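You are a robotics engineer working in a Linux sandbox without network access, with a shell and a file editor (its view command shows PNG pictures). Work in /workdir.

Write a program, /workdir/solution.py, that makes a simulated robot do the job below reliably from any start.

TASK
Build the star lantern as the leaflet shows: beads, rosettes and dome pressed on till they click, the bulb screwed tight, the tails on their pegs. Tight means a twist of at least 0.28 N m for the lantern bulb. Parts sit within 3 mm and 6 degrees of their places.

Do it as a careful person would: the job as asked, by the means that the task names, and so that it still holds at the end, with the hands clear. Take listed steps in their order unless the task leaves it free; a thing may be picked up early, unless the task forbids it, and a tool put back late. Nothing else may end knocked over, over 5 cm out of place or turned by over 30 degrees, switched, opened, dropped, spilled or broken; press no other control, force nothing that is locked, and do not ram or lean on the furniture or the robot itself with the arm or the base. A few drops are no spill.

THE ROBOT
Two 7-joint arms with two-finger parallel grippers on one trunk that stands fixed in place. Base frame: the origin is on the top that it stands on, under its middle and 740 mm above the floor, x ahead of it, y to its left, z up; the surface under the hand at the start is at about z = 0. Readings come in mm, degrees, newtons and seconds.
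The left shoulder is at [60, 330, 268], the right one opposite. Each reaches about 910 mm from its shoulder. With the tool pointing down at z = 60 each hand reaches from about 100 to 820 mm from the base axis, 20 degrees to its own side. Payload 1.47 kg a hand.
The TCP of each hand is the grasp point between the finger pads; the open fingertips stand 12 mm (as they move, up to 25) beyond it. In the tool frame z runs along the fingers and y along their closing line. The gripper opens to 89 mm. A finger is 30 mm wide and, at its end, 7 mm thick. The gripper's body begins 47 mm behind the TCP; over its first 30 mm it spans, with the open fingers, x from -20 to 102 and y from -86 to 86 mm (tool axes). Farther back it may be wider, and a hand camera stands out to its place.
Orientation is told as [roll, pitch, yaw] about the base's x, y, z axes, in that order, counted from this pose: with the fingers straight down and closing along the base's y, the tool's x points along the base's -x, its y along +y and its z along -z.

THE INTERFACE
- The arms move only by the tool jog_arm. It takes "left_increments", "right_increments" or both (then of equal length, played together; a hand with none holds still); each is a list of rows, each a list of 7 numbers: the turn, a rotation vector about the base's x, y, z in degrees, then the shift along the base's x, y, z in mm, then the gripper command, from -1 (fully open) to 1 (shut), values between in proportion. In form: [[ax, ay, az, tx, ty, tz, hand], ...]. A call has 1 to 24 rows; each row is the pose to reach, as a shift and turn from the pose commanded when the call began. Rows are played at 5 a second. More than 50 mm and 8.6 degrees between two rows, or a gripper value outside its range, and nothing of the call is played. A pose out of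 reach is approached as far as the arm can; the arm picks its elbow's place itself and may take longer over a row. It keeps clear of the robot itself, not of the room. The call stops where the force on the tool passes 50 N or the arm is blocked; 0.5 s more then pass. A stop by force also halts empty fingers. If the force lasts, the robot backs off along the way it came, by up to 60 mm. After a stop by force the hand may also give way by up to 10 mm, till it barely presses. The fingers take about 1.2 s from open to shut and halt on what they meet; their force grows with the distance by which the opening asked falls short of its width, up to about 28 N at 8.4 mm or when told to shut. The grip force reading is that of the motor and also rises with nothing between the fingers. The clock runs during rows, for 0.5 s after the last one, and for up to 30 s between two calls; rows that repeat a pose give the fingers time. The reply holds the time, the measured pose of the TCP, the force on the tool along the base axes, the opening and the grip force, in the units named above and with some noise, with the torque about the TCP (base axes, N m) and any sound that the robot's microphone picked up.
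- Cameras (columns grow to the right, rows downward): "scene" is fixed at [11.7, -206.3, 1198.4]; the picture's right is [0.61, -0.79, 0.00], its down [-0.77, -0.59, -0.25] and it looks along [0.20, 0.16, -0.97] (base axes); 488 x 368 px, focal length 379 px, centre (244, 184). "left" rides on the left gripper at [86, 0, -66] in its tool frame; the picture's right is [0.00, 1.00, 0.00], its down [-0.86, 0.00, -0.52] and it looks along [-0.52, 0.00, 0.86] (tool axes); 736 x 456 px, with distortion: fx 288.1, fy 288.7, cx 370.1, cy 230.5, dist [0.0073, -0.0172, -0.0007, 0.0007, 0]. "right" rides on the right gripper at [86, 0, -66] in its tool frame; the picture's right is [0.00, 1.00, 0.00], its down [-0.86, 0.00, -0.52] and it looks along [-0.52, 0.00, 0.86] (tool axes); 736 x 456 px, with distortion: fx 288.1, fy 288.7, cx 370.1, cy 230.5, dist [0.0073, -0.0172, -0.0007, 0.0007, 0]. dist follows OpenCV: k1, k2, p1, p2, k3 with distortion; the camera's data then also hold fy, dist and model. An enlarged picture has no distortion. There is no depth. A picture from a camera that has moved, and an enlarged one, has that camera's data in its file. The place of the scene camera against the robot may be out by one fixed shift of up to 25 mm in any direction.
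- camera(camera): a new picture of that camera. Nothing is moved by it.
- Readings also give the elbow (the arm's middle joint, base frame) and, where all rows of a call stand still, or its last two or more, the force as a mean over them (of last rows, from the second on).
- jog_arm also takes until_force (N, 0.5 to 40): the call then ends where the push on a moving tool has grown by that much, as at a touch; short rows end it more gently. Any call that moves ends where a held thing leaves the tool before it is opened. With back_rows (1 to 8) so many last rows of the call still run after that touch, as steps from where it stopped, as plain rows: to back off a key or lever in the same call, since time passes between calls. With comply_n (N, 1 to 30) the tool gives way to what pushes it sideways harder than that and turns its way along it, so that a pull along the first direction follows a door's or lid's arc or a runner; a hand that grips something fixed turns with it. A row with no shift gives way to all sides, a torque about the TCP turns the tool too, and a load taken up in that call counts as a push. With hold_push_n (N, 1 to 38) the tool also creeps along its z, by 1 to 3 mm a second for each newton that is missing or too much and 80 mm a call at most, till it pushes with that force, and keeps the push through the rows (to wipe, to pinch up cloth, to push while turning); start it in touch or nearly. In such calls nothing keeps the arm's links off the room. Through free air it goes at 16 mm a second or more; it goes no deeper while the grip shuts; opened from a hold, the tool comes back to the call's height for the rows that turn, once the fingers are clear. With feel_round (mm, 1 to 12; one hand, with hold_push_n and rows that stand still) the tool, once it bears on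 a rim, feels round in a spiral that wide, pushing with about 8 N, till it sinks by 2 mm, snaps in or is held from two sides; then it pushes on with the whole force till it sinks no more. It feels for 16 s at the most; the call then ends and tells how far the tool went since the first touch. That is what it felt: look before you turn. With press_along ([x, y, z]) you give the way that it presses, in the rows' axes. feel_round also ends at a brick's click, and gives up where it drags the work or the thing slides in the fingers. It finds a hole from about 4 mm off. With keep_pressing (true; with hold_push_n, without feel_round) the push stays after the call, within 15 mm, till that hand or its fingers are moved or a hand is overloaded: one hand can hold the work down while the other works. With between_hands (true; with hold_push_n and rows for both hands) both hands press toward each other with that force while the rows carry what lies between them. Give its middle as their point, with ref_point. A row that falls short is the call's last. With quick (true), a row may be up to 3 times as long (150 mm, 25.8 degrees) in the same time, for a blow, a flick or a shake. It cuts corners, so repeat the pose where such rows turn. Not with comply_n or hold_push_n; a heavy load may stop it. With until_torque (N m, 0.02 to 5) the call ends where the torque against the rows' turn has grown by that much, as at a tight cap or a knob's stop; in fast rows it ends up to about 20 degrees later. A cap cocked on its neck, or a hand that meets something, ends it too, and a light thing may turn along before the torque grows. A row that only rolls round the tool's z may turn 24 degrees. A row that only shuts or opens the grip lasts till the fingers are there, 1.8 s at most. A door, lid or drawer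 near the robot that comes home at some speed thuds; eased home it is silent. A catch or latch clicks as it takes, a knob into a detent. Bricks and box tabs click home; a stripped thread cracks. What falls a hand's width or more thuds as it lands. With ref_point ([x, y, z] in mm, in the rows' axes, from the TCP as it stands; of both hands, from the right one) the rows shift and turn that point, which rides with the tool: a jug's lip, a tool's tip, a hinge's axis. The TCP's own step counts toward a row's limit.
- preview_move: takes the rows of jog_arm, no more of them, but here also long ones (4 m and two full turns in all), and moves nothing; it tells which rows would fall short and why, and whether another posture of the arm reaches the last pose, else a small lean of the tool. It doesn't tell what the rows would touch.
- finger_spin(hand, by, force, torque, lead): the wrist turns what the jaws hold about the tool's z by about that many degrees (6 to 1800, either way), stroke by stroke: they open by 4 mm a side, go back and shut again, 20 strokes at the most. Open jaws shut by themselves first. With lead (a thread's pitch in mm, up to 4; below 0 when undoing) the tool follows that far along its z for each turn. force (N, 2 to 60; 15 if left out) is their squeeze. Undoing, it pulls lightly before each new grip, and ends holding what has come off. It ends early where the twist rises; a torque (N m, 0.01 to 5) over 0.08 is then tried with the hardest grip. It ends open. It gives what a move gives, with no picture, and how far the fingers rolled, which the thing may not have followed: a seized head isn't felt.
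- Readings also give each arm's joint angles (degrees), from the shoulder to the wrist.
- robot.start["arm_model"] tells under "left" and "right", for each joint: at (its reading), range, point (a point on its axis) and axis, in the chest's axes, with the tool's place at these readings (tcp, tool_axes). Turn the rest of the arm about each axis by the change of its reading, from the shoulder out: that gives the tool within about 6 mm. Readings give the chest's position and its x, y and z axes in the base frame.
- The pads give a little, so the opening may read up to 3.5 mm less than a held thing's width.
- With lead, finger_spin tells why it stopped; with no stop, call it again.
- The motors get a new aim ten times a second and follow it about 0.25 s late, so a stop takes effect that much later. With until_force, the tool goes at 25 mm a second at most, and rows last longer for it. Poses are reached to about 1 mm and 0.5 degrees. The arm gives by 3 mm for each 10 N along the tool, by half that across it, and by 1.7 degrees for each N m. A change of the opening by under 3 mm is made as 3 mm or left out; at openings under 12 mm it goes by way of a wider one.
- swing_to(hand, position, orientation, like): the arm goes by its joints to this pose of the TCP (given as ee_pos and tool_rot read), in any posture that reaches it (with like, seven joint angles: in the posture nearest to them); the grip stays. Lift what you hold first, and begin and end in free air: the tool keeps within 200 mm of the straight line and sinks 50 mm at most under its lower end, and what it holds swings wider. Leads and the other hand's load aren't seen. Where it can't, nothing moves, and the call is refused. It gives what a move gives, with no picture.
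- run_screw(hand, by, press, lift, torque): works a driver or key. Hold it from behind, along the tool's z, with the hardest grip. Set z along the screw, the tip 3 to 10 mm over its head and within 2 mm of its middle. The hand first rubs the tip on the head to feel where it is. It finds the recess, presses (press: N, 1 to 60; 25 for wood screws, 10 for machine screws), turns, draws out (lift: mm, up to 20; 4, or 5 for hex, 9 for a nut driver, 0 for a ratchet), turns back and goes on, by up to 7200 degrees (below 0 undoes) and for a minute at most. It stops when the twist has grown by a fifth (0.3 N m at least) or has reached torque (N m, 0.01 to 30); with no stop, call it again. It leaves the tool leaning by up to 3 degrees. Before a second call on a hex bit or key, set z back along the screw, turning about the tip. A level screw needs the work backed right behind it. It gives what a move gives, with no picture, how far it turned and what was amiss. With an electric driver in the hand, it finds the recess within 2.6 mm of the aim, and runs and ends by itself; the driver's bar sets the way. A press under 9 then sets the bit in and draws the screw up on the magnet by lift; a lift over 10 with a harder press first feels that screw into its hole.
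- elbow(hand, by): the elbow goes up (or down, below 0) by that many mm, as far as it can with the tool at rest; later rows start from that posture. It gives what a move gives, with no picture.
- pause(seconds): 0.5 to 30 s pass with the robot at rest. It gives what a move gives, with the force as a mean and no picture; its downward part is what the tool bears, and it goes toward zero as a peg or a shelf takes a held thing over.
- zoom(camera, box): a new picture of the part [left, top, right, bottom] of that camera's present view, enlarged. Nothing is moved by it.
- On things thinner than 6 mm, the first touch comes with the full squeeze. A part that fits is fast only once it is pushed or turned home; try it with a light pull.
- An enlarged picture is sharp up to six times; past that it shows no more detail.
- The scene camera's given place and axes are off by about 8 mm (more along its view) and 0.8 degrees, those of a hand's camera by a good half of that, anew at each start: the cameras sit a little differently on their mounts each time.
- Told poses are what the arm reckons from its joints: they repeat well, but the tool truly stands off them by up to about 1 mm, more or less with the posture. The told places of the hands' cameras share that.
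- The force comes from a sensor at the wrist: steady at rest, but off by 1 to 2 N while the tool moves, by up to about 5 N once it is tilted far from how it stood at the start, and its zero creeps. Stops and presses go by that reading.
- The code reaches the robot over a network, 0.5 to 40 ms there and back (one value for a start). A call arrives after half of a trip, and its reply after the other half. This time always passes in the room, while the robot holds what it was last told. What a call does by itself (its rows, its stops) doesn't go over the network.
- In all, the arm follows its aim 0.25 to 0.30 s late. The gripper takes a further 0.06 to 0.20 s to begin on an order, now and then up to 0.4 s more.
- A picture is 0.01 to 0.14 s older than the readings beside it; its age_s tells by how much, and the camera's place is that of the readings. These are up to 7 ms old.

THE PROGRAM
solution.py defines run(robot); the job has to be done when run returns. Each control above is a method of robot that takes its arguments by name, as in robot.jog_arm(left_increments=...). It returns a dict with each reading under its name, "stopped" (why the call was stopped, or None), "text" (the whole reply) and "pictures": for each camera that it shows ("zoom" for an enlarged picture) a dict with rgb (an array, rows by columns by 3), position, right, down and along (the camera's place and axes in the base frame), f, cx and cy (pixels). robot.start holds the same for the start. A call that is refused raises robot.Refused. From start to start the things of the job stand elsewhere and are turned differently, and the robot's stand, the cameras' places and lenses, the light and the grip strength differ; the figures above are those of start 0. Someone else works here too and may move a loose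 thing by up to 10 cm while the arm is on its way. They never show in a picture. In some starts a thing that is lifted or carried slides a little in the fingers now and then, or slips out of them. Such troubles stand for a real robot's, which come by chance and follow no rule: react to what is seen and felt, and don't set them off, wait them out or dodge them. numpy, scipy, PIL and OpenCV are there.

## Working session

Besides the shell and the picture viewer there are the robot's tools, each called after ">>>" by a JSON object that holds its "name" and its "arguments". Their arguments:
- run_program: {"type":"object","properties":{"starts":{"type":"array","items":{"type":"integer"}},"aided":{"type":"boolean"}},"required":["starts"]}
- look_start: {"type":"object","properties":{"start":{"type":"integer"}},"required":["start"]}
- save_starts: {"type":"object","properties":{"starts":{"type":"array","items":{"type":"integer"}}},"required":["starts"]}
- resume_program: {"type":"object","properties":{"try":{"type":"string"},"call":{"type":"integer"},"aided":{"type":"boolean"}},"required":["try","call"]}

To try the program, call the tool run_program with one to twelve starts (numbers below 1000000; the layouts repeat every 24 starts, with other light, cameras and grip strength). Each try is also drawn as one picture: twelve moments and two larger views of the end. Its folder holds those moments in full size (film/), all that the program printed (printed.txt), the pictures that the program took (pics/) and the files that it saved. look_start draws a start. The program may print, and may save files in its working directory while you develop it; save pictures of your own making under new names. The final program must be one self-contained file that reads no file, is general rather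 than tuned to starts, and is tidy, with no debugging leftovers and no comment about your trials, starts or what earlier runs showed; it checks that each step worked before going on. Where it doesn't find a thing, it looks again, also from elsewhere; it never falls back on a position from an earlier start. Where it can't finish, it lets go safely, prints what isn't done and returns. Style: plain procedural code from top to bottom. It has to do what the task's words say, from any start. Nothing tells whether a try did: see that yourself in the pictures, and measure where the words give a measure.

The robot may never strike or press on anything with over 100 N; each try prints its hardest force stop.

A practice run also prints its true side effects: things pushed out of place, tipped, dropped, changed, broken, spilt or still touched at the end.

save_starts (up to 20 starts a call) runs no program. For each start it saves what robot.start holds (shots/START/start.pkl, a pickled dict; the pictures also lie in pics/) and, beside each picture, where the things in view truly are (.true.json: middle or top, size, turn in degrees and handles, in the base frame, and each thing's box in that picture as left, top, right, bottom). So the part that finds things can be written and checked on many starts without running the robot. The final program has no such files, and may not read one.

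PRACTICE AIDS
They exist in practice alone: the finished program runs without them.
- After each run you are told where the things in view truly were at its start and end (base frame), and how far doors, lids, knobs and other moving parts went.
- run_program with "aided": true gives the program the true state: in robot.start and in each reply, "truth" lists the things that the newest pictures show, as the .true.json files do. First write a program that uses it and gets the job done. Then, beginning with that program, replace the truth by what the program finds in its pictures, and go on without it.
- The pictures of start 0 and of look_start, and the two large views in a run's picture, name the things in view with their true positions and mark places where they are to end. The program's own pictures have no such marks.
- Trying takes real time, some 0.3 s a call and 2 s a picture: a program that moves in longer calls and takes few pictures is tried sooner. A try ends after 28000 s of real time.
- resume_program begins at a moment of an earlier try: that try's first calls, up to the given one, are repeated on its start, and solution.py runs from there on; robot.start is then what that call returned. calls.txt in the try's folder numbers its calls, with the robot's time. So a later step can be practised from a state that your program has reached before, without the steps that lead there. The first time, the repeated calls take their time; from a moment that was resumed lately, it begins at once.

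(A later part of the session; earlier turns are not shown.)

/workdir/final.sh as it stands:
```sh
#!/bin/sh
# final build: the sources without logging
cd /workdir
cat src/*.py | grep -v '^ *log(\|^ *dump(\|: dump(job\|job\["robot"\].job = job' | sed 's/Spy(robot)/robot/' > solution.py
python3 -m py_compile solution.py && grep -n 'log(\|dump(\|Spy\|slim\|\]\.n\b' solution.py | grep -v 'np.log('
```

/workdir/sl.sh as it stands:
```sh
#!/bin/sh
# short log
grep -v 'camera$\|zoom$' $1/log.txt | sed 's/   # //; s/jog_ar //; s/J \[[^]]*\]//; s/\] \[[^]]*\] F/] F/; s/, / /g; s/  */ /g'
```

```bash
cd /workdir && ./final.sh; wc -l solution.py; sed -n 1,420p solution.py
```

```text
1734 solution.py
"""Builds the star lantern: points, beads, collar, rosettes, bulb, dome and tails, in the leaflet's order.

Lengths are in mm and angles in degrees; a pose is a 4 x 4 matrix in the base frame. All that the
program has found out so far is kept in one dict, `job`.
"""
import itertools

import cv2
import numpy as np
from numpy.linalg import inv, norm
from scipy.ndimage import binary_fill_holes, gaussian_filter1d
from scipy.optimize import least_squares
from scipy.spatial.transform import Rotation


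# ---------------------------------------------------------------- poses

def pose(x=0.0, y=0.0, z=0.0, yaw=0.0, pitch=0.0, roll=0.0):
    T = np.eye(4)
    T[:3, :3] = Rotation.from_euler("xyz", [roll, pitch, yaw], degrees=True).as_matrix()
    T[:3, 3] = x, y, z
    return T


def from_vector(v):
    """The pose of a shift v[:3] and a rotation vector v[3:6]."""
    T = np.eye(4)
    T[:3, :3] = cv2.Rodrigues(np.radians(np.array(v[3:6], float)))[0]
    T[:3, 3] = v[:3]
    return T


def to_vector(T):
    return np.r_[T[:3, 3], Rotation.from_matrix(T[:3, :3]).as_rotvec(degrees=True)]


def apply(T, points):
    return np.asarray(points, float) @ T[:3, :3].T + T[:3, 3]


def raised(T, by):
    T = T.copy()
    T[2, 3] += by
    return T


def at_height(T, z):
    return raised(T, z - T[2, 3])


def apart(A, B):
    return norm((A - B)[:2, 3])


def heading(v):
    return np.degrees(np.arctan2(v[1], v[0]))


def tilt(T):
    return np.degrees(np.arccos(np.clip(T[2, 2], -1, 1)))


def level(T):
    return pose(*T[:3, 3], heading(T[:, 0]))


def wrap(angle):
    return (angle + 180) % 360 - 180


def circle(angles):
    a = np.radians(angles)
    return np.stack([np.cos(a), np.sin(a), 0 * a], -1)


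# ---------------------------------------------------------------- the kit

def lathe(*profile):
    """Corners of a round body, from (radius, height) pairs."""
    return np.vstack([r * circle(np.arange(0, 360, 7.5)) + [0, 0, z] for r, z in profile])


def slab(low, high, *half):
    """Corners of a flat body, from (x, half width) pairs."""
    return np.array([[x, s * y, z] for x, y in half for s in (1, -1) for z in (low, high)], float)


# Each thing is a union of convex bodies, with its origin on its underside where it is gripped.
BODIES = {
    "point": [slab(0, 8, (-41.6, 20), (-27.7, 30.4), (52.5, 3.55)), slab(8, 19, (-17.5, 6), (16.5, 6))],
    "bead": [lathe((9.1, 0), (9.25, 1), (9.25, 12), (6.95, 15.45), (0, 17))],
    "collar": [lathe((49, 0), (49, 3.1)), lathe((25, 3.1), (25, 18))],
    "rosette": [lathe((17, 0), (16.6, 12), (13.2, 14.9), (0, 18))],
    "bulb": [lathe((11, 15), (13.5, 18), (13.5, 35), (11, 42), (5, 46)), lathe((4, 0), (6.75, 3), (6.75, 15))],
    "dome": [lathe((23.6, 10), (25.5, 22), (24.5, 36), (16.5, 47), (8, 51.2)), lathe((23.55, 0), (23.6, 10))],
    "tail": [slab(0, 9.3, (-16, 10), (16, 10)), slab(0, 13.5, (16, 8), (30, 8)), slab(0, 5.5, (30, 8.7), (90, 17.85))],
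}
BULB_TOP = lathe((13.5, 28), (13.5, 35), (11, 42), (5, 46))      # lower down the glass takes the table's colour
TAIL_UNDERSIDE = np.array([[x, y, 0] for x in range(-16, 93, 4)
                           for y in np.linspace(-1, 1, 7) * np.interp(x, [30, 90], [10, 18])])
HOLES = {"point": [(-32, 8, 3.77), (30, 8, 3.77)], "tail": [(-7, 9.3, 3.78), (7, 9.3, 3.78)],
         "collar": [(0, 18, 19.75)]}        # x, z, radius
COUNTS = {"point": 5, "bead": 5, "collar": 1, "rosette": 5, "bulb": 1, "dome": 1, "tail": 2}
ROUND = ("bead", "collar", "rosette", "bulb", "dome", "hub")
CLICKING = ("bead", "rosette", "dome")
# The least and most hue and the least saturation of each colour.
COLOURS = {"point": (-14, 15, 0.2), "bead": (38, 64, 0.55), "collar": (200, 250, 0.17), "rosette": (68, 168, 0.2),
           "dome": (17, 37, 0.76), "tail": (-70, -16, 0.17), "gold": (5, 64, 0.66), "wood": (12, 40, 0.1)}
# Where each kind is gripped: how far along its x, how high the fingertips stay, and its width there.
GRIPS = {"point": (0, 10.5, 12), "bead": (0, 2.5, 19), "collar": (0, 5.5, 50), "rosette": (0, 2.5, 34),
         "bulb": (0, 19, 27), "dome": (0, 14, 51), "tail": (4, 2, 20), "hub": (0, 34.5, 34)}
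# The places on the frame, and the height at which a part on its way down first meets its peg.
SEATS = {"point": [pose(yaw=90 + 72 * k) @ pose(73, 0, 6) for k in range(5)],
         "bead": [pose(yaw=90 + 72 * k) @ pose(103, 0, 14) for k in range(5)],
         "collar": [pose(z=14)],
         "rosette": [pose(yaw=126 + 72 * k) @ pose(97, 0, 6) for k in range(5)],
         "bulb": [pose(z=25.5)],
         "dome": [pose(z=33)],
         "tail": [pose(x, -129.3, 6, -90) for x in (-80, 80)]}
ENTRIES = {"point": 22, "bead": 22, "collar": 41, "rosette": 15, "bulb": 41, "dome": 73, "tail": 20}
# How far over its seat a part may stop and yet be on its peg, ready to be let go, pressed or screwed home.
RESTS = {"point": 6, "bead": 3.5, "collar": 6, "rosette": 3.5, "bulb": 10.5, "dome": 4, "tail": 6}


def corners_of(kind):
    return np.vstack(BODIES[kind])


def radius_of(kind):
    return norm(corners_of(kind)[:, :2], axis=1).max()


def height_of(kind):
    return corners_of(kind)[:, 2].max()


def frame_edges():
    """Points on the edges of the frame's flat top and their outward normals; its tabs point along -y."""
    points, normals = [], []

    def arc(centre, radius, angles, side):
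        points.append(centre + np.reshape(radius, (-1, 1)) * circle(angles))
        normals.append(side * circle(angles))

    def line(a, b, normal, count):
        points.append(np.linspace(a, b, count))
        normals.append(np.tile(normal, (count, 1)))

    def rim(radius, angles, side):
        arc(0, radius * np.cos(np.radians(4.5)) / np.cos(np.radians(angles % 9 - 4.5)), angles, side)

    angles = np.arange(0, 360, 1.5)
    rim(136.87, angles[abs(abs(angles - 270) - 36) > 9], 1)
    for k in range(10):
        a = 90 + 36 * k
        out = circle(a)
        rim(127.13, a + np.arange(6, 31, 1.5), -1)
        arc(0, 49.55, a + np.arange(13, 24, 2.5), 1)
        for s in (1, -1):
            side = circle(a + 90 * s)
            for r0, r1, half, count in [(54, 84, 4.68, 10), (110, 123, 4.68, 6)] if k % 2 else [(54, 123, 7.68, 20)]:
                line(r0 * out + half * side, r1 * out + half * side, side, count)
            if k % 2:
                arc(97 * out, 10.83, a + s * np.arange(45, 136, 18), 1)
    for s in (1, -1):
        line([s * 90.7, -108, 0], [s * 90.7, -139, 0], [s, 0, 0], 10)
        line([s * 69.2, -123, 0], [s * 69.2, -139, 0], [-s, 0, 0], 6)
        line([s * 72, -142.7, 0], [s * 88, -142.7, 0], [0, -1, 0], 6)
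    return np.vstack(points) + [0, 0, 6], np.vstack(normals)


FRAME_POINTS, FRAME_NORMALS = frame_edges()
HUB = [lathe((19, 20), (19, 41))]
TABS = [apply(pose(x, -130, 0, 90), slab(0, z, (-h, w), (h, w)))
        for x in (-80, 80) for z, h, w in ((6, 13, 11), (20, 10, 3))]
PEGS = [lathe((3.5, z)) + r * circle(a + 72 * k) for k in range(5) for r, a, z in ((103, 90, 23), (97, 126, 15))]
RIM = [apply(pose(yaw=angle), slab(0, 6, (127, 11), (137, 11))) for angle in range(0, 360, 9)]
SPOKES = [apply(pose(yaw=angle), slab(0, 6, (50, 5), (137, 5))) for angle in range(18, 360, 36)]
BODIES["frame"] = HUB + TABS + PEGS + RIM + SPOKES
FRAME_BODIES = HUB + TABS + PEGS + [lathe((137, 6))]        # as an obstacle it has no gaps


# ---------------------------------------------------------------- pictures

DOWN = np.diag([-1.0, 1.0, -1.0, 1.0])      # the tool with its fingers straight down
MOUNT = pose(86.5, 0, -66, pitch=-31.15) @ pose(yaw=90)      # a hand's camera in its tool frame, as built


def finger_length(width):
    """How far the fingertips stand beyond the TCP at this opening."""
    return np.interp(width, [0, 11, 22, 35.5, 53.6, 71.6, 89], [24.2, 25, 25, 24.1, 22, 18.3, 12.1])


def prepared(pic, hand, width, white=1):
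    """A picture with its told pose, its colour cast and the place of the fingers in it."""
    pic = dict(pic, hand=hand, width=width, white=white, shape=pic["rgb"].shape[:2], told=np.eye(4), masks={})
    pic["told"][:3, :3] = Rotation.from_matrix(np.array([pic["right"], pic["down"], pic["along"]]).T).as_matrix()
    pic["told"][:3, 3] = pic["position"]
    tip, half = finger_length(width), width / 2
    sections = ([(0, 0), (7, 0), (7, 20), (0, 20)], [(0, 19), (14, 19), (14, 50), (0, 50)],
                [(0, 38), (22, 38), (60, 80), (0, 80)])
    fingers = [[[x, s * (half + y), tip - z] for x in (-14.5, 14.5) for y, z in section]
               for s in (1, -1) for section in sections]
    pic["fingers"] = [apply(inv(MOUNT), finger) for finger in fingers]
    return pic


def colours(pic):
    return pic["rgb"] / np.float32(255 * pic["white"])


def light(pic):
    return cv2.pow(colours(pic), 2.2)


def camera_pose(job, pic):
    return pic["told"] @ job["fix"][pic["hand"]]


def pixels(pic, points):
    """Where points, given in the camera's frame, show in the picture."""
    depth = np.maximum(points[..., 2], 1)
    x, y = points[..., 0] / depth, points[..., 1] / depth
    if "dist" in pic:
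        k1, k2, p1, p2, k3 = pic["dist"]
        r = np.minimum(x * x + y * y, 3)
        gain, near = 1 + k1 * r + k2 * r ** 2 + k3 * r ** 3, r < 3
        x, y = (x * gain + near * (2 * p1 * x * y + p2 * (r + 2 * x * x)),
                y * gain + near * (2 * p2 * x * y + p1 * (r + 2 * y * y)))
    return np.stack([pic["cx"] - 0.5 + pic["f"] * x, pic["cy"] - 0.5 + pic.get("fy", pic["f"]) * y], -1)


def point_at(job, pic, uv, height):
    """The point at this height that shows at pixel uv."""
    ray = np.array([0.0, 0.0, 1.0])
    for _ in range(6):
        ray[:2] += (uv - pixels(pic, 100 * ray)) / pic["f"]
    eye = camera_pose(job, pic)
    ray = eye[:3, :3] @ ray
    return eye[:3, 3] + ray * (height - eye[2, 3]) / min(ray[2], -0.01)


def sample(image, uv, outside=0.0):
    """The image's values at the pixels uv (rows by columns by 2, or a plain list)."""
    grid = np.clip(uv, -50, 5000).astype(np.float32)
    if grid.ndim == 2:
        return sample(image, grid[None], outside)[0]
    return cv2.remap(np.asarray(image, np.float32), grid, None, cv2.INTER_LINEAR, borderValue=outside)


def disc(radius):
    return cv2.getStructuringElement(cv2.MORPH_ELLIPSE, (2 * radius + 1, 2 * radius + 1))


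def grown(mask, by):
    return cv2.dilate(np.uint8(mask), disc(by)) > 0


def bridged(mask, by):
    return ~grown(~grown(mask, by), by)


def shadow(pic, bodies, M):
    """The pixels covered by convex bodies at the pose M in the camera's frame."""
    mask = np.zeros(pic["shape"], np.uint8)
    for body in bodies:
        corners = apply(M, body)
        corners = corners[corners[:, 2] > 10]
        if len(corners) > 2:
            hull = cv2.convexHull(np.round(np.clip(pixels(pic, corners), -4000, 4000) * 4).astype(np.int32))
            cv2.fillConvexPoly(mask, hull, 1, shift=2)
    return mask > 0


def finger_mask(job, pic):
    return grown(shadow(pic, pic["fingers"], inv(job["fix"][pic["hand"]])), 3 + int(pic["f"] / 400))


def colour_mask(pic, kind):
    """The pixels that have this kind's colour."""
    if kind not in pic["masks"]:
        pic["masks"][kind] = new_colour_mask(pic, kind)
    return pic["masks"][kind]


def new_colour_mask(pic, kind):
    hue, sat, val = cv2.split(cv2.cvtColor(cv2.GaussianBlur(colours(pic), (0, 0), 0.8), cv2.COLOR_RGB2HSV))
    if kind == "bulb":
        around = cv2.medianBlur(np.uint8(255 * sat), min(int(pic["f"] / 2.5), 254) | 1) / 255
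        return colour_mask(pic, "frame") | ((sat < 0.6 * around.clip(0, 0.45)) & (val > 0.12))
    if kind == "frame":
        blue = cv2.GaussianBlur(light(pic)[..., 2], (0, 0), 0.8)
        size = int(pic["f"] / 5) | 1
        ground = cv2.morphologyEx(blue, cv2.MORPH_OPEN, np.ones((size, size), np.uint8))
        return (sat < 0.26) & (val > 0.22) & ((blue > 1.9 * ground) | (sat < 0.1))
    if kind == "paper":
        return bridged((sat < 0.22) & (val > 0.2), 8)
    if kind == "clutter":
        around = cv2.medianBlur(np.uint8(255 * val.clip(0, 1)), 41) / 255
        odd = ~colour_mask(pic, "wood") | colour_mask(pic, "paper") | colour_mask(pic, "dome") | (val < 0.72 * around)
        return grown(bridged(odd, 8), 1)
    low, high, saturation = COLOURS[kind]
    mask = ((hue - low) % 360 < high - low) & (sat > saturation) & (sat * val > 0.03)
    if kind in ("point", "tail"):
        count, labels = cv2.connectedComponents(np.uint8(bridged(mask | colour_mask(pic, "gold"), 2)))
        share = np.bincount(labels[mask], minlength=count) / np.bincount(labels.ravel(), minlength=count).clip(1)
        return (share > 0.4)[labels] & (labels > 0)
    return mask


# ---------------------------------------------------------------- fitting shapes to pictures

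def outline(pic, kind, M):
    """Points of a thing that lie on its outline or round its holes, and the edge's normals there in the picture."""
    hulls = []
    for body in BODIES[kind]:
        uv = pixels(pic, apply(M, body))
        order = cv2.convexHull(uv.astype(np.float32), returnPoints=False)[:, 0]
        order = np.r_[order, order[0]]
        sides = np.diff(uv[order], axis=0)
        lengths = norm(sides, axis=1) + 1e-9
        hulls.append((body[order], uv[order[:-1]], sides[:, ::-1] * [1, -1] / lengths[:, None], lengths))
    step = sum(hull[3].sum() for hull in hulls) / 180
    points, normals = [], []
    for corners, _, outward, lengths in hulls:
        ends = np.r_[0, np.cumsum(lengths)]
        along = np.arange(step / 2, ends[-1], step)
        own = np.stack([np.interp(along, ends, corners[:, k]) for k in range(3)], -1)
        uv, free = pixels(pic, apply(M, own)), np.ones(len(own), bool)
        for other, starts, others_outward, _ in hulls:
            if other is not corners:
                free &= ((uv[:, None] - starts) * others_outward).sum(2).max(1) > 2
        points.append(own[free])
        normals.append(outward[np.searchsorted(ends, along) - 1][free])
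    ring = circle(np.arange(0, 360, 15))
    for x, z, radius in HOLES.get(kind, []) if inv(M)[2, 3] > 40 else []:
        points.append(radius * ring + [x, 0, z])
        normals.append(flat_normals(pic, M, points[-1], ring))
    return np.vstack(points), np.vstack(normals)


def flat_normals(pic, M, points, normals):
    """The normals in the picture of edges that lie level in a thing."""
    uv = pixels(pic, apply(M, points))
    across = (pixels(pic, apply(M, points + 0.1 * np.cross(normals, [0, 0, 1]))) - uv)[:, ::-1] * [1, -1]
    return across / (norm(across, axis=1)[:, None] + 1e-9)


def find_edges(image, seen, uv, normals, reach):
    """Along each normal, the offset to the best edge within reach: a drop in a grey image, any change in colours.

    Returns the offsets, where an edge was found, and where one could have been seen.
    """
    steps = np.arange(-reach - 3, reach + 3.01, 1 / 3)
    grid = uv[:, None] + normals[:, None] * steps[:, None]
    along = normals[:, None, ::-1] * [1, -1]
    profile = sum(sample(image, grid + k * along) for k in (-1.2, 0, 1.2)) / 3
    slope = 3 * gaussian_filter1d(profile, 2.2, axis=1, order=1)
    slope, level = (norm(slope, axis=2), norm(profile, axis=2)) if image.ndim == 3 else (-slope, profile)
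    before, here, after = slope[:, 8:-10], slope[:, 9:-9], slope[:, 10:-8]
    usable = sample(seen, grid[:, 9:-9]) > 0.99
    peaks = usable & (here > before) & (here >= after) & (here > 0.04 * level[:, 9:-9] + 0.001)
    best = (peaks * here * (1 - 0.6 * abs(steps[9:-9]) / reach)).argmax(1)
    a, b, c, found = (values[np.arange(len(uv)), best] for values in (before, here, after, peaks))
    return steps[9:-9][best] + (a - c) / np.where(found, a - 2 * b + c, 1) / 6, found, sample(seen, uv) > 0.99


def pull(pic, start, v, leeway, points, normals, offsets, tolerance):
    """Changes v so that the points, at the pose start @ from_vector(v), move by their offsets along their normals.

    `leeway` tells how far each entry of v is expected to be from zero.
    """
    def across(w):
        return (pixels(pic, apply(start @ from_vector(w), points)) * normals).sum(1)

    goal = across(v) + offsets
    noise = 0.06 * np.sqrt(len(points)) * pic["f"] / norm(start[:3, 3])
    slopes = np.stack([(across(v + 0.01 * e) - across(v)) / 0.01 for e in np.eye(6)], 1)
    stiffness = np.diag(1 / np.square(leeway))
    for width in (3 * tolerance, 2 * tolerance, tolerance, tolerance):
        miss = goal - across(v)
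        weighted = slopes.T / (1 + (miss / width) ** 2) ** 2 / noise ** 2
        v = v + np.linalg.solve(weighted @ slopes + stiffness, weighted @ miss - stiffness @ v)
    return v


def seated_things(job, frame):
    return [{"kind": kind, "pose": frame @ SEATS[kind][seat]} for kind, seat in job["seated"]]


def in_sight(job, pic, things=()):
    """The pixels hidden neither by the fingers nor by these things, and not at the picture's border."""
    seen = ~finger_mask(job, pic)
    to_camera = inv(camera_pose(job, pic))
    for thing in things:
        seen &= ~grown(shadow(pic, BODIES[thing["kind"]], to_camera @ thing["pose"]), 4)
    seen[:5] = seen[-5:] = seen[:, :5] = seen[:, -5:] = False
    return seen.astype(np.float32)


def search_outline(pic, seen, kind, start, rest, v, reach):
    """Of the changes within `reach` of v, the one that lays a thing's outline on the most edges.

    The thing's pose in the camera's frame is start @ from_vector(v) @ rest.
    """
    points, normals = (rows[::2] for rows in outline(pic, kind, start @ from_vector(v) @ rest))
    blur = max(1.0, max(reach[:3]) / 14 * pic["f"] / norm(start[:3, 3]))
    image = cv2.GaussianBlur(np.log(light(pic) + 0.004), (0, 0), blur)
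    slopes = [blur * slope * seen[..., None] for slope in np.gradient(image, axis=(1, 0))]
    steps = [np.linspace(-r, r, count) if r else [0] for r, count in zip(reach, [21] * 3 + [9] * 3)]
    shifts, tried = np.array(list(itertools.product(*steps[:3]))), []
    for turn in itertools.product(*steps[3:]):
        turned = apply(from_vector(v + [0, 0, 0, *turn]) @ rest, points)
        uv = pixels(pic, apply(start, turned + shifts[:, None]))
        across = norm(sum(sample(slope, uv) * n[:, None] for slope, n in zip(slopes, normals.T)), axis=2)
        scores = np.tanh(across / 0.2).mean(1) - 0.02 * norm(shifts, axis=1) / max(reach[:3]) - 0.002 * norm(turn)
        tried.append((scores.max(), v + [*shifts[scores.argmax()], *turn]))
    return max(tried, key=lambda entry: entry[0])[1]
```

```bash
cd /workdir && ./sl.sh runs/038_start132 | tail -n 130 | cut -c1-220
```

```text
384 t800 r {'until_force': 8} [325.1 -229.5 69.3] F [0.0 -0.3 0.5] Tz 0.0 w 66.4 0.0 
385 t802 r [325.2 -229.2 69.6] F [0.0 -0.3 0.7] Tz -0.01 w 50.8 13.3 
386 t804 r {'until_force': 12} [350.0 -202.3 68.7] F [-1.3 -0.8 0.7] Tz 0.0 w 50.8 13.9 
387 t806 r [350.0 -202.4 68.6] F [0.2 -0.3 0.3] Tz -0.01 w 66.9 0.0 
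388 t807 r [350.6 -202.1 129.4] F [0.0 -0.2 -0.2] Tz -0.01 w 66.9 0.1 
frame [ 0.8 0.61 -0.47 0.03 -0.01 0.11] 1.0
PLAN tail 3.64 right [357.72 134.67] lean 0.0 0 seat 0 None
390 t810 r [350.3 -203.0 189.9] F [0.1 -0.4 0.3] Tz -0.01 w 32.8 0.0 
391 t812 swing_ r [303.1 48.9 189.8] F [0.1 -0.3 0.5] Tz -0.02 w 32.8 0.1 
392 t814 r [360.1 137.7 97.2] F [-0.1 -0.2 0.2] Tz -0.01 w 32.8 0.0 
check tail [-0.31 -0.58 -0. -0. 0. -0.04] 0.83 0.98
394 t815 r [360.2 137.0 48.6] F [0.3 -0.2 0.6] Tz -0.01 w 32.8 0.1 
395 t817 r {'until_force': 6} [360.4 137.5 26.7] F [0.2 -0.2 0.3] Tz 0.0 w 32.8 0.0 
396 t819 r [360.5 137.5 26.7] F [0.3 -0.3 0.6] Tz 0.0 w 20.0 27.6 
397 t824 r [217.3 -121.7 57.4] F [0.2 -0.2 0.3] Tz 0.0 w 20.0 27.9 
frame [ 0.07 0.08 0.08 0.13 -0.11 -0.08] 0.98
held tail [-0.16 -0.7 0.76] tilt 1.14 0.85
400 t829 r {'until_force': 4} [218.5 -121.8 32.7] F [0.2 -0.2 0.7] Tz -0.01 w 20.0 28.2 stopped in row 20: FORCE
touch [ 0.45 -0.2 0.82]
401 t830 r [218.5 -121.8 32.7] F [0.1 -0.4 0.4] Tz -0.01 w 31.7 0.1 
402 t832 r [218.0 -122.1 92.5] F [0.1 -0.4 0.5] Tz -0.01 w 31.7 0.1 
frame [ 0.08 0.01 0.02 0.12 -0.12 -0.01] 0.98
sits tail 0 [-0.55 0.33 -0. 0. -0. -0.76] 0.64 0.95
PLAN tail 14.2 left [507.96 128.42] lean 14.0 0 seat 1 None
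404 t835 r [217.9 -121.9 190.2] F [0.3 -0.3 0.5] Tz -0.02 w 88.9 0.1 
405 t838 swing_ r [173.0 -640.4 330.8] F [0.2 -0.3 0.4] Tz -0.02 w 88.9 0.0 
406 t842 swing_ l [446.4 98.3 190.5] F [-0.1 0.3 0.2] Tz -0.01 w 88.9 0.1 
407 t844 l [507.7 129.5 98.9] F [-0.1 0.4 0.5] Tz -0.03 w 33.2 0.0 
check tail [ 0.38 0.6 0. 0. -0. 0.66] 0.91 0.97
409 t846 l [507.3 128.7 51.4] F [-0.1 0.3 0.4] Tz -0.03 w 33.2 0.1 
410 t848 l {'until_force': 6} [508.6 129.3 29.3] F [-0.1 0.3 0.3] Tz -0.02 w 33.2 0.0 
411 t849 l [508.6 129.3 29.4] F [0.1 0.3 0.5] Tz -0.02 w 20.0 27.8 
412 t855 l [338.7 -79.8 93.6] F [0.0 0.5 -0.2] Tz -0.01 w 20.0 28.1 
413 t860 l [221.0 -282.9 59.4] F [0.8 1.3 0.2] Tz -0.08 w 20.9 28.2 
frame [-0.18 -0.55 -0.77 0.06 0.03 0.06] 0.98
held tail [0.21 0.3 0.27] tilt 13.01 0.57
416 t862 l [219.0 -282.7 59.6] F [2.5 1.9 1.6] Tz -0.12 w 20.5 27.8 left hand out of reach approached as far as the arm can: row 2 (row 2: the arm would meet the other arm; short by 3.0 mm and 6.0 degrees)
frame [-0.15 0.14 -0.7 0.06 -0.01 0.05] 0.96
held tail [ 0.76 -0.06 -0.55] tilt 9.77 0.61
419 t863 l [219.0 -282.7 59.6] F [2.6 2.0 1.6] Tz -0.12 w 20.5 27.7 left hand out of reach approached as far as the arm can: row 1 (row 1: the arm would meet the other arm; short by 3.0 mm and 5.0 degrees)
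frame [-0.03 -0.02 -0.7 0.07 -0. 0.01] 0.98
held tail [ 0.38 -0. -0.42] tilt 9.77 0.58
422 t864 l [219.0 -282.7 59.6] F [2.5 1.9 1.7] Tz -0.13 w 20.5 28.2 left hand out of reach approached as far as the arm can: row 1 (row 1: the arm would meet the other arm; short by 3.0 mm and 5.0 degrees)
frame [ 0.02 0.03 -0.65 0.06 -0.01 -0.01] 0.97
held tail [ 0.13 -0.04 -0.06] tilt 10.23 0.6
425 t865 l [219.0 -282.7 59.5] F [2.5 1.9 1.5] Tz -0.12 w 20.5 27.9 left hand out of reach approached as far as the arm can: row 1 (row 1: the arm would meet the other arm; short by 3.0 mm and 5.0 degrees)
426 t871 l [348.0 -7.6 59.2] F [0.0 0.0 0.3] Tz -0.01 w 20.0 28.2 
427 t872 l [347.2 -7.8 42.4] F [0.0 0.0 0.5] Tz -0.02 w 20.0 28.3 
held tail [-0.47 0.21 -0.13] tilt 5.63 0.87
430 t873 l [349.3 -10.0 40.0] F [0.1 0.0 0.2] Tz -0.01 w 20.0 28.4 
431 t875 l {'until_force': 4} [349.6 -10.5 29.4] F [-0.1 0.3 0.8] Tz -0.01 w 20.0 27.9 stopped in row 6: FORCE
432 t877 l [349.6 -10.5 29.3] F [0.0 0.2 0.3] Tz -0.02 w 31.7 0.1 
433 t878 l [349.8 -10.1 89.8] F [0.1 0.0 0.2] Tz -0.02 w 31.7 0.1 
434 t881 l [348.9 -15.4 190.0] F [0.1 0.1 0.4] Tz -0.01 w 88.9 0.1 
435 t884 swing_ l [171.9 640.0 330.2] F [0.2 0.1 0.3] Tz -0.02 w 88.9 0.1 
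436 t886 swing_ r [342.3 -188.1 194.8] F [0.3 -0.3 0.6] Tz 0.0 w 88.9 0.0 
frame [ 0.19 0.54 -0.53 0.06 0.06 -0.06] 0.99
438 t889 r [358.4 -21.6 197.1] F [0.2 -0.2 0.4] Tz -0.01 w 88.9 0.1 
440 t893 r [358.8 -8.0 196.7] F [0.2 -0.1 0.4] Tz -0.02 w 88.9 0.1 
442 t897 r [344.9 -8.6 197.9] F [0.1 0.1 0.3] Tz -0.02 w 88.9 0.1 
444 t902 r [365.4 -30.5 134.1] F [0.2 0.1 0.6] Tz -0.01 w 88.9 0.0 
445 t904 r [368.2 -32.9 125.9] F [0.1 0.0 0.5] Tz -0.01 w 88.9 0.0 
448 t908 r [367.3 -7.2 126.3] F [0.1 -0.1 0.7] Tz -0.01 w 88.9 0.0 
451 t912 r [342.4 -6.6 126.4] F [0.4 0.2 0.4] Tz -0.01 w 88.9 0.0 
anyway tail [352.55 -15.27 0.14] 0.32 0.93 0.7 3
PLAN tail 13.46 right [352.55 -15.23] lean 14.0 0 seat 1 None
454 t917 r [342.8 -6.5 190.1] F [0.1 -0.2 0.5] Tz -0.02 w 32.8 0.1 
455 t922 swing_ r [382.4 -67.0 190.3] F [-0.1 0.0 0.5] Tz -0.01 w 32.8 0.1 
456 t924 r [352.5 -14.8 98.9] F [-0.1 -0.3 -0.4] Tz -0.03 w 32.8 0.0 
check tail [ 0.6 0.15 0. 0. -0. 0.14] 0.82 0.98
458 t925 r [352.4 -14.6 51.7] F [0.1 -0.3 0.0] Tz -0.03 w 32.8 0.1 
459 t926 r {'until_force': 6} [351.4 -14.8 29.7] F [0.0 -0.2 0.0] Tz -0.02 w 32.8 0.1 
460 t928 r [352.6 -15.3 29.9] F [0.4 -0.4 0.1] Tz -0.03 w 20.0 28.2 
461 t934 r [251.5 -232.4 92.8] F [-0.2 0.0 -0.1] Tz -0.03 w 20.0 27.7 
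462 t936 r [220.8 -281.0 60.0] F [0.9 6.4 2.6] Tz -0.62 w 20.5 28.0 
frame [ 0.12 -0.3 -0.58 0.04 0.02 0.05] 0.96
held tail [0.41 0.53 0.44] tilt 4.0 0.73
465 t937 r [219.3 -281.8 57.7] F [0.0 7.7 2.4] Tz -0.68 w 21.1 28.0 
frame [-0.11 -0.06 -0.47 0.06 0.03 -0.04] 0.95
held tail [0.09 0.17 0.47] tilt 5.15 0.58
468 t938 r [216.5 -281.4 57.3] F [3.0 8.2 0.5] Tz -0.68 w 21.6 27.5 
frame [ 0.12 0.23 -0.38 0.03 0.02 0. ] 0.99
held tail [ 0.09 -0.02 0.24] tilt 3.5 0.56
471 t940 r {'until_force': 4} [215.1 -278.6 56.0] F [0.5 8.6 0.6] Tz -0.78 w 20.9 28.0 stopped in row 3: FORCE
touch [-0.03 3.66 22.94]
472 t942 r {'until_force': 8} [214.0 -278.1 50.7] F [-0.2 7.6 2.5] Tz -0.67 w 21.1 27.7 stopped in row 5: FORCE
touch [-1.13 4.16 17.64]
473 t943 r {'until_force': 4} [213.7 -277.2 51.4] F [0.4 4.7 0.4] Tz -0.41 w 20.9 28.1 stopped in row 3: FORCE
touch [-1.43 5.06 18.34]
474 t944 r {'until_force': 8} [213.4 -276.6 50.7] F [-0.6 3.3 2.4] Tz -0.36 w 20.9 28.2 stopped in row 3: FORCE
touch [-1.73 5.66 17.64]
475 t945 r {'until_force': 4} [213.0 -275.5 50.6] F [0.6 4.2 3.0] Tz -0.37 w 20.9 27.7 stopped in row 2: FORCE
touch [-2.13 6.76 17.54]
476 t947 r {'until_force': 8} [212.9 -274.8 50.8] F [1.0 2.5 -0.5] Tz -0.24 w 20.9 28.2 stopped in row 2: FORCE
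touch [-2.23 7.46 17.74]
477 t948 r {'until_force': 4} [211.6 -275.1 50.8] F [-0.4 0.2 -0.8] Tz -0.05 w 20.5 27.8 stopped in row 2: FORCE
touch [-3.53 7.16 17.74]
478 t949 r {'until_force': 8} [213.0 -276.2 49.8] F [-0.1 0.5 5.8] Tz 0.01 w 20.5 27.8 right hand out of reach approached as far as the arm can: row 3 (row 3: the arm would meet the robot's body; short by 3.0 mm and 0.0 
touch [-2.13 6.06 16.74]
479 t951 r {'until_force': 4} [215.2 -281.4 49.5] F [-0.2 -0.1 0.2] Tz -0.01 w 20.5 28.4 right hand out of reach approached as far as the arm can: row 10 (row 10: joint 4 at its end (1 is at the shoulder); short by 5.0 m
touch [ 0.07 0.86 16.44]
480 t952 r {'until_force': 8} [215.2 -281.5 49.5] F [-0.1 -0.1 0.1] Tz -0.01 w 20.5 27.6 right hand out of reach approached as far as the arm can: row 2 (row 2: the arm would meet the robot's body; short by 4.0 mm and 0.
touch [ 0.07 0.76 16.44]
481 t955 r {'until_force': 4} [216.0 -282.8 48.7] F [-0.4 -0.2 0.1] Tz -0.01 w 20.5 27.7 right hand out of reach approached as far as the arm can: row 10 (row 10: the arm would meet the robot's body; short by 5.0 mm and 
touch [ 0.87 -0.54 15.64]
482 t956 r {'until_force': 8} [216.0 -282.8 48.7] F [-0.2 -0.2 0.2] Tz -0.01 w 20.5 28.0 right hand out of reach approached as far as the arm can: row 2 (row 2: the arm would meet the robot's body; short by 4.0 mm and 0.
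touch [ 0.87 -0.54 15.64]
483 t958 r {'until_force': 4} [215.0 -280.9 49.4] F [0.2 -0.1 0.6] Tz -0.01 w 20.5 27.7 right hand out of reach approached as far as the arm can: row 9 (row 9: joint 2 4 at its end (1 is at the shoulder); short by 3.0 mm
touch [-0.13 1.36 16.34]
484 t959 r {'until_force': 8} [215.5 -281.2 48.3] F [1.5 0.0 1.3] Tz -0.01 w 20.5 28.3 right hand out of reach approached as far as the arm can: row 3 (row 3: joint 2 4 at its end (1 is at the shoulder); short by 5.0 mm 
touch [ 0.37 1.06 15.24]
485 t962 r {'until_force': 4} [213.2 -282.0 50.2] F [-0.2 -0.1 0.3] Tz -0.02 w 20.5 28.2 right hand out of reach approached as far as the arm can: row 10 (row 10: joint 2 4 at its end (1 is at the shoulder); short by 4.0
touch [-1.93 0.26 17.14]
486 t963 r {'until_force': 8} [213.4 -281.8 50.0] F [-0.5 0.0 1.3] Tz 0.0 w 20.5 28.0 right hand out of reach approached as far as the arm can: row 3 (row 3: joint 2 4 at its end (1 is at the shoulder); short by 4.0 mm a
touch [-1.73 0.46 16.94]
487 t966 r {'until_force': 4} [218.6 -282.2 37.7] F [0.2 -0.1 0.8] Tz -0.03 w 20.5 27.6 stopped in row 16: FORCE
touch [3.47 0.06 4.64]
488 t968 r [217.7 -283.4 36.7] F [0.0 -0.3 0.5] Tz -0.03 w 32.3 0.1 
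489 t970 r [217.3 -282.2 97.4] F [0.0 0.0 0.2] Tz -0.02 w 32.3 0.1 
frame [-0.41 1.37 -0.46 0.04 0. 0.42] 1.0
sits tail 1 [ 0.79 0.3 0. -0. 0. 0.71] 0.72 0.88
491 t973 r [276.9 -269.3 190.1] F [-0.3 -0.1 0.4] Tz -0.01 w 88.9 0.2 
492 t975 swing_ r [344.6 -188.1 194.8] F [0.0 0.1 0.6] Tz -0.01 w 88.9 0.0 
frame [-0.2 -0.04 -0.59 0.07 0.04 -0.02] 1.0
494 t979 r [337.3 -211.4 195.0] F [-0.2 -0.2 0.5] Tz -0.01 w 88.9 0.1 
frame [ 0.05 0.17 -0.24 0.02 -0.03 -0.01] 1.0
496 t983 r [359.6 -217.2 194.9] F [-0.3 -0.1 0.4] Tz -0.01 w 88.9 0.1 
frame [-0.05 -0.23 -0.34 0.05 -0.06 -0.01] 1.0
inspect 3 [] [0.64 0.82 0.53 0.92 0.0 0.76 0.88]
498 t986 swing_ r [173.0 -640.4 330.2] F [-0.2 -0.3 0.5] Tz -0.01 w 88.9 0.0 
```

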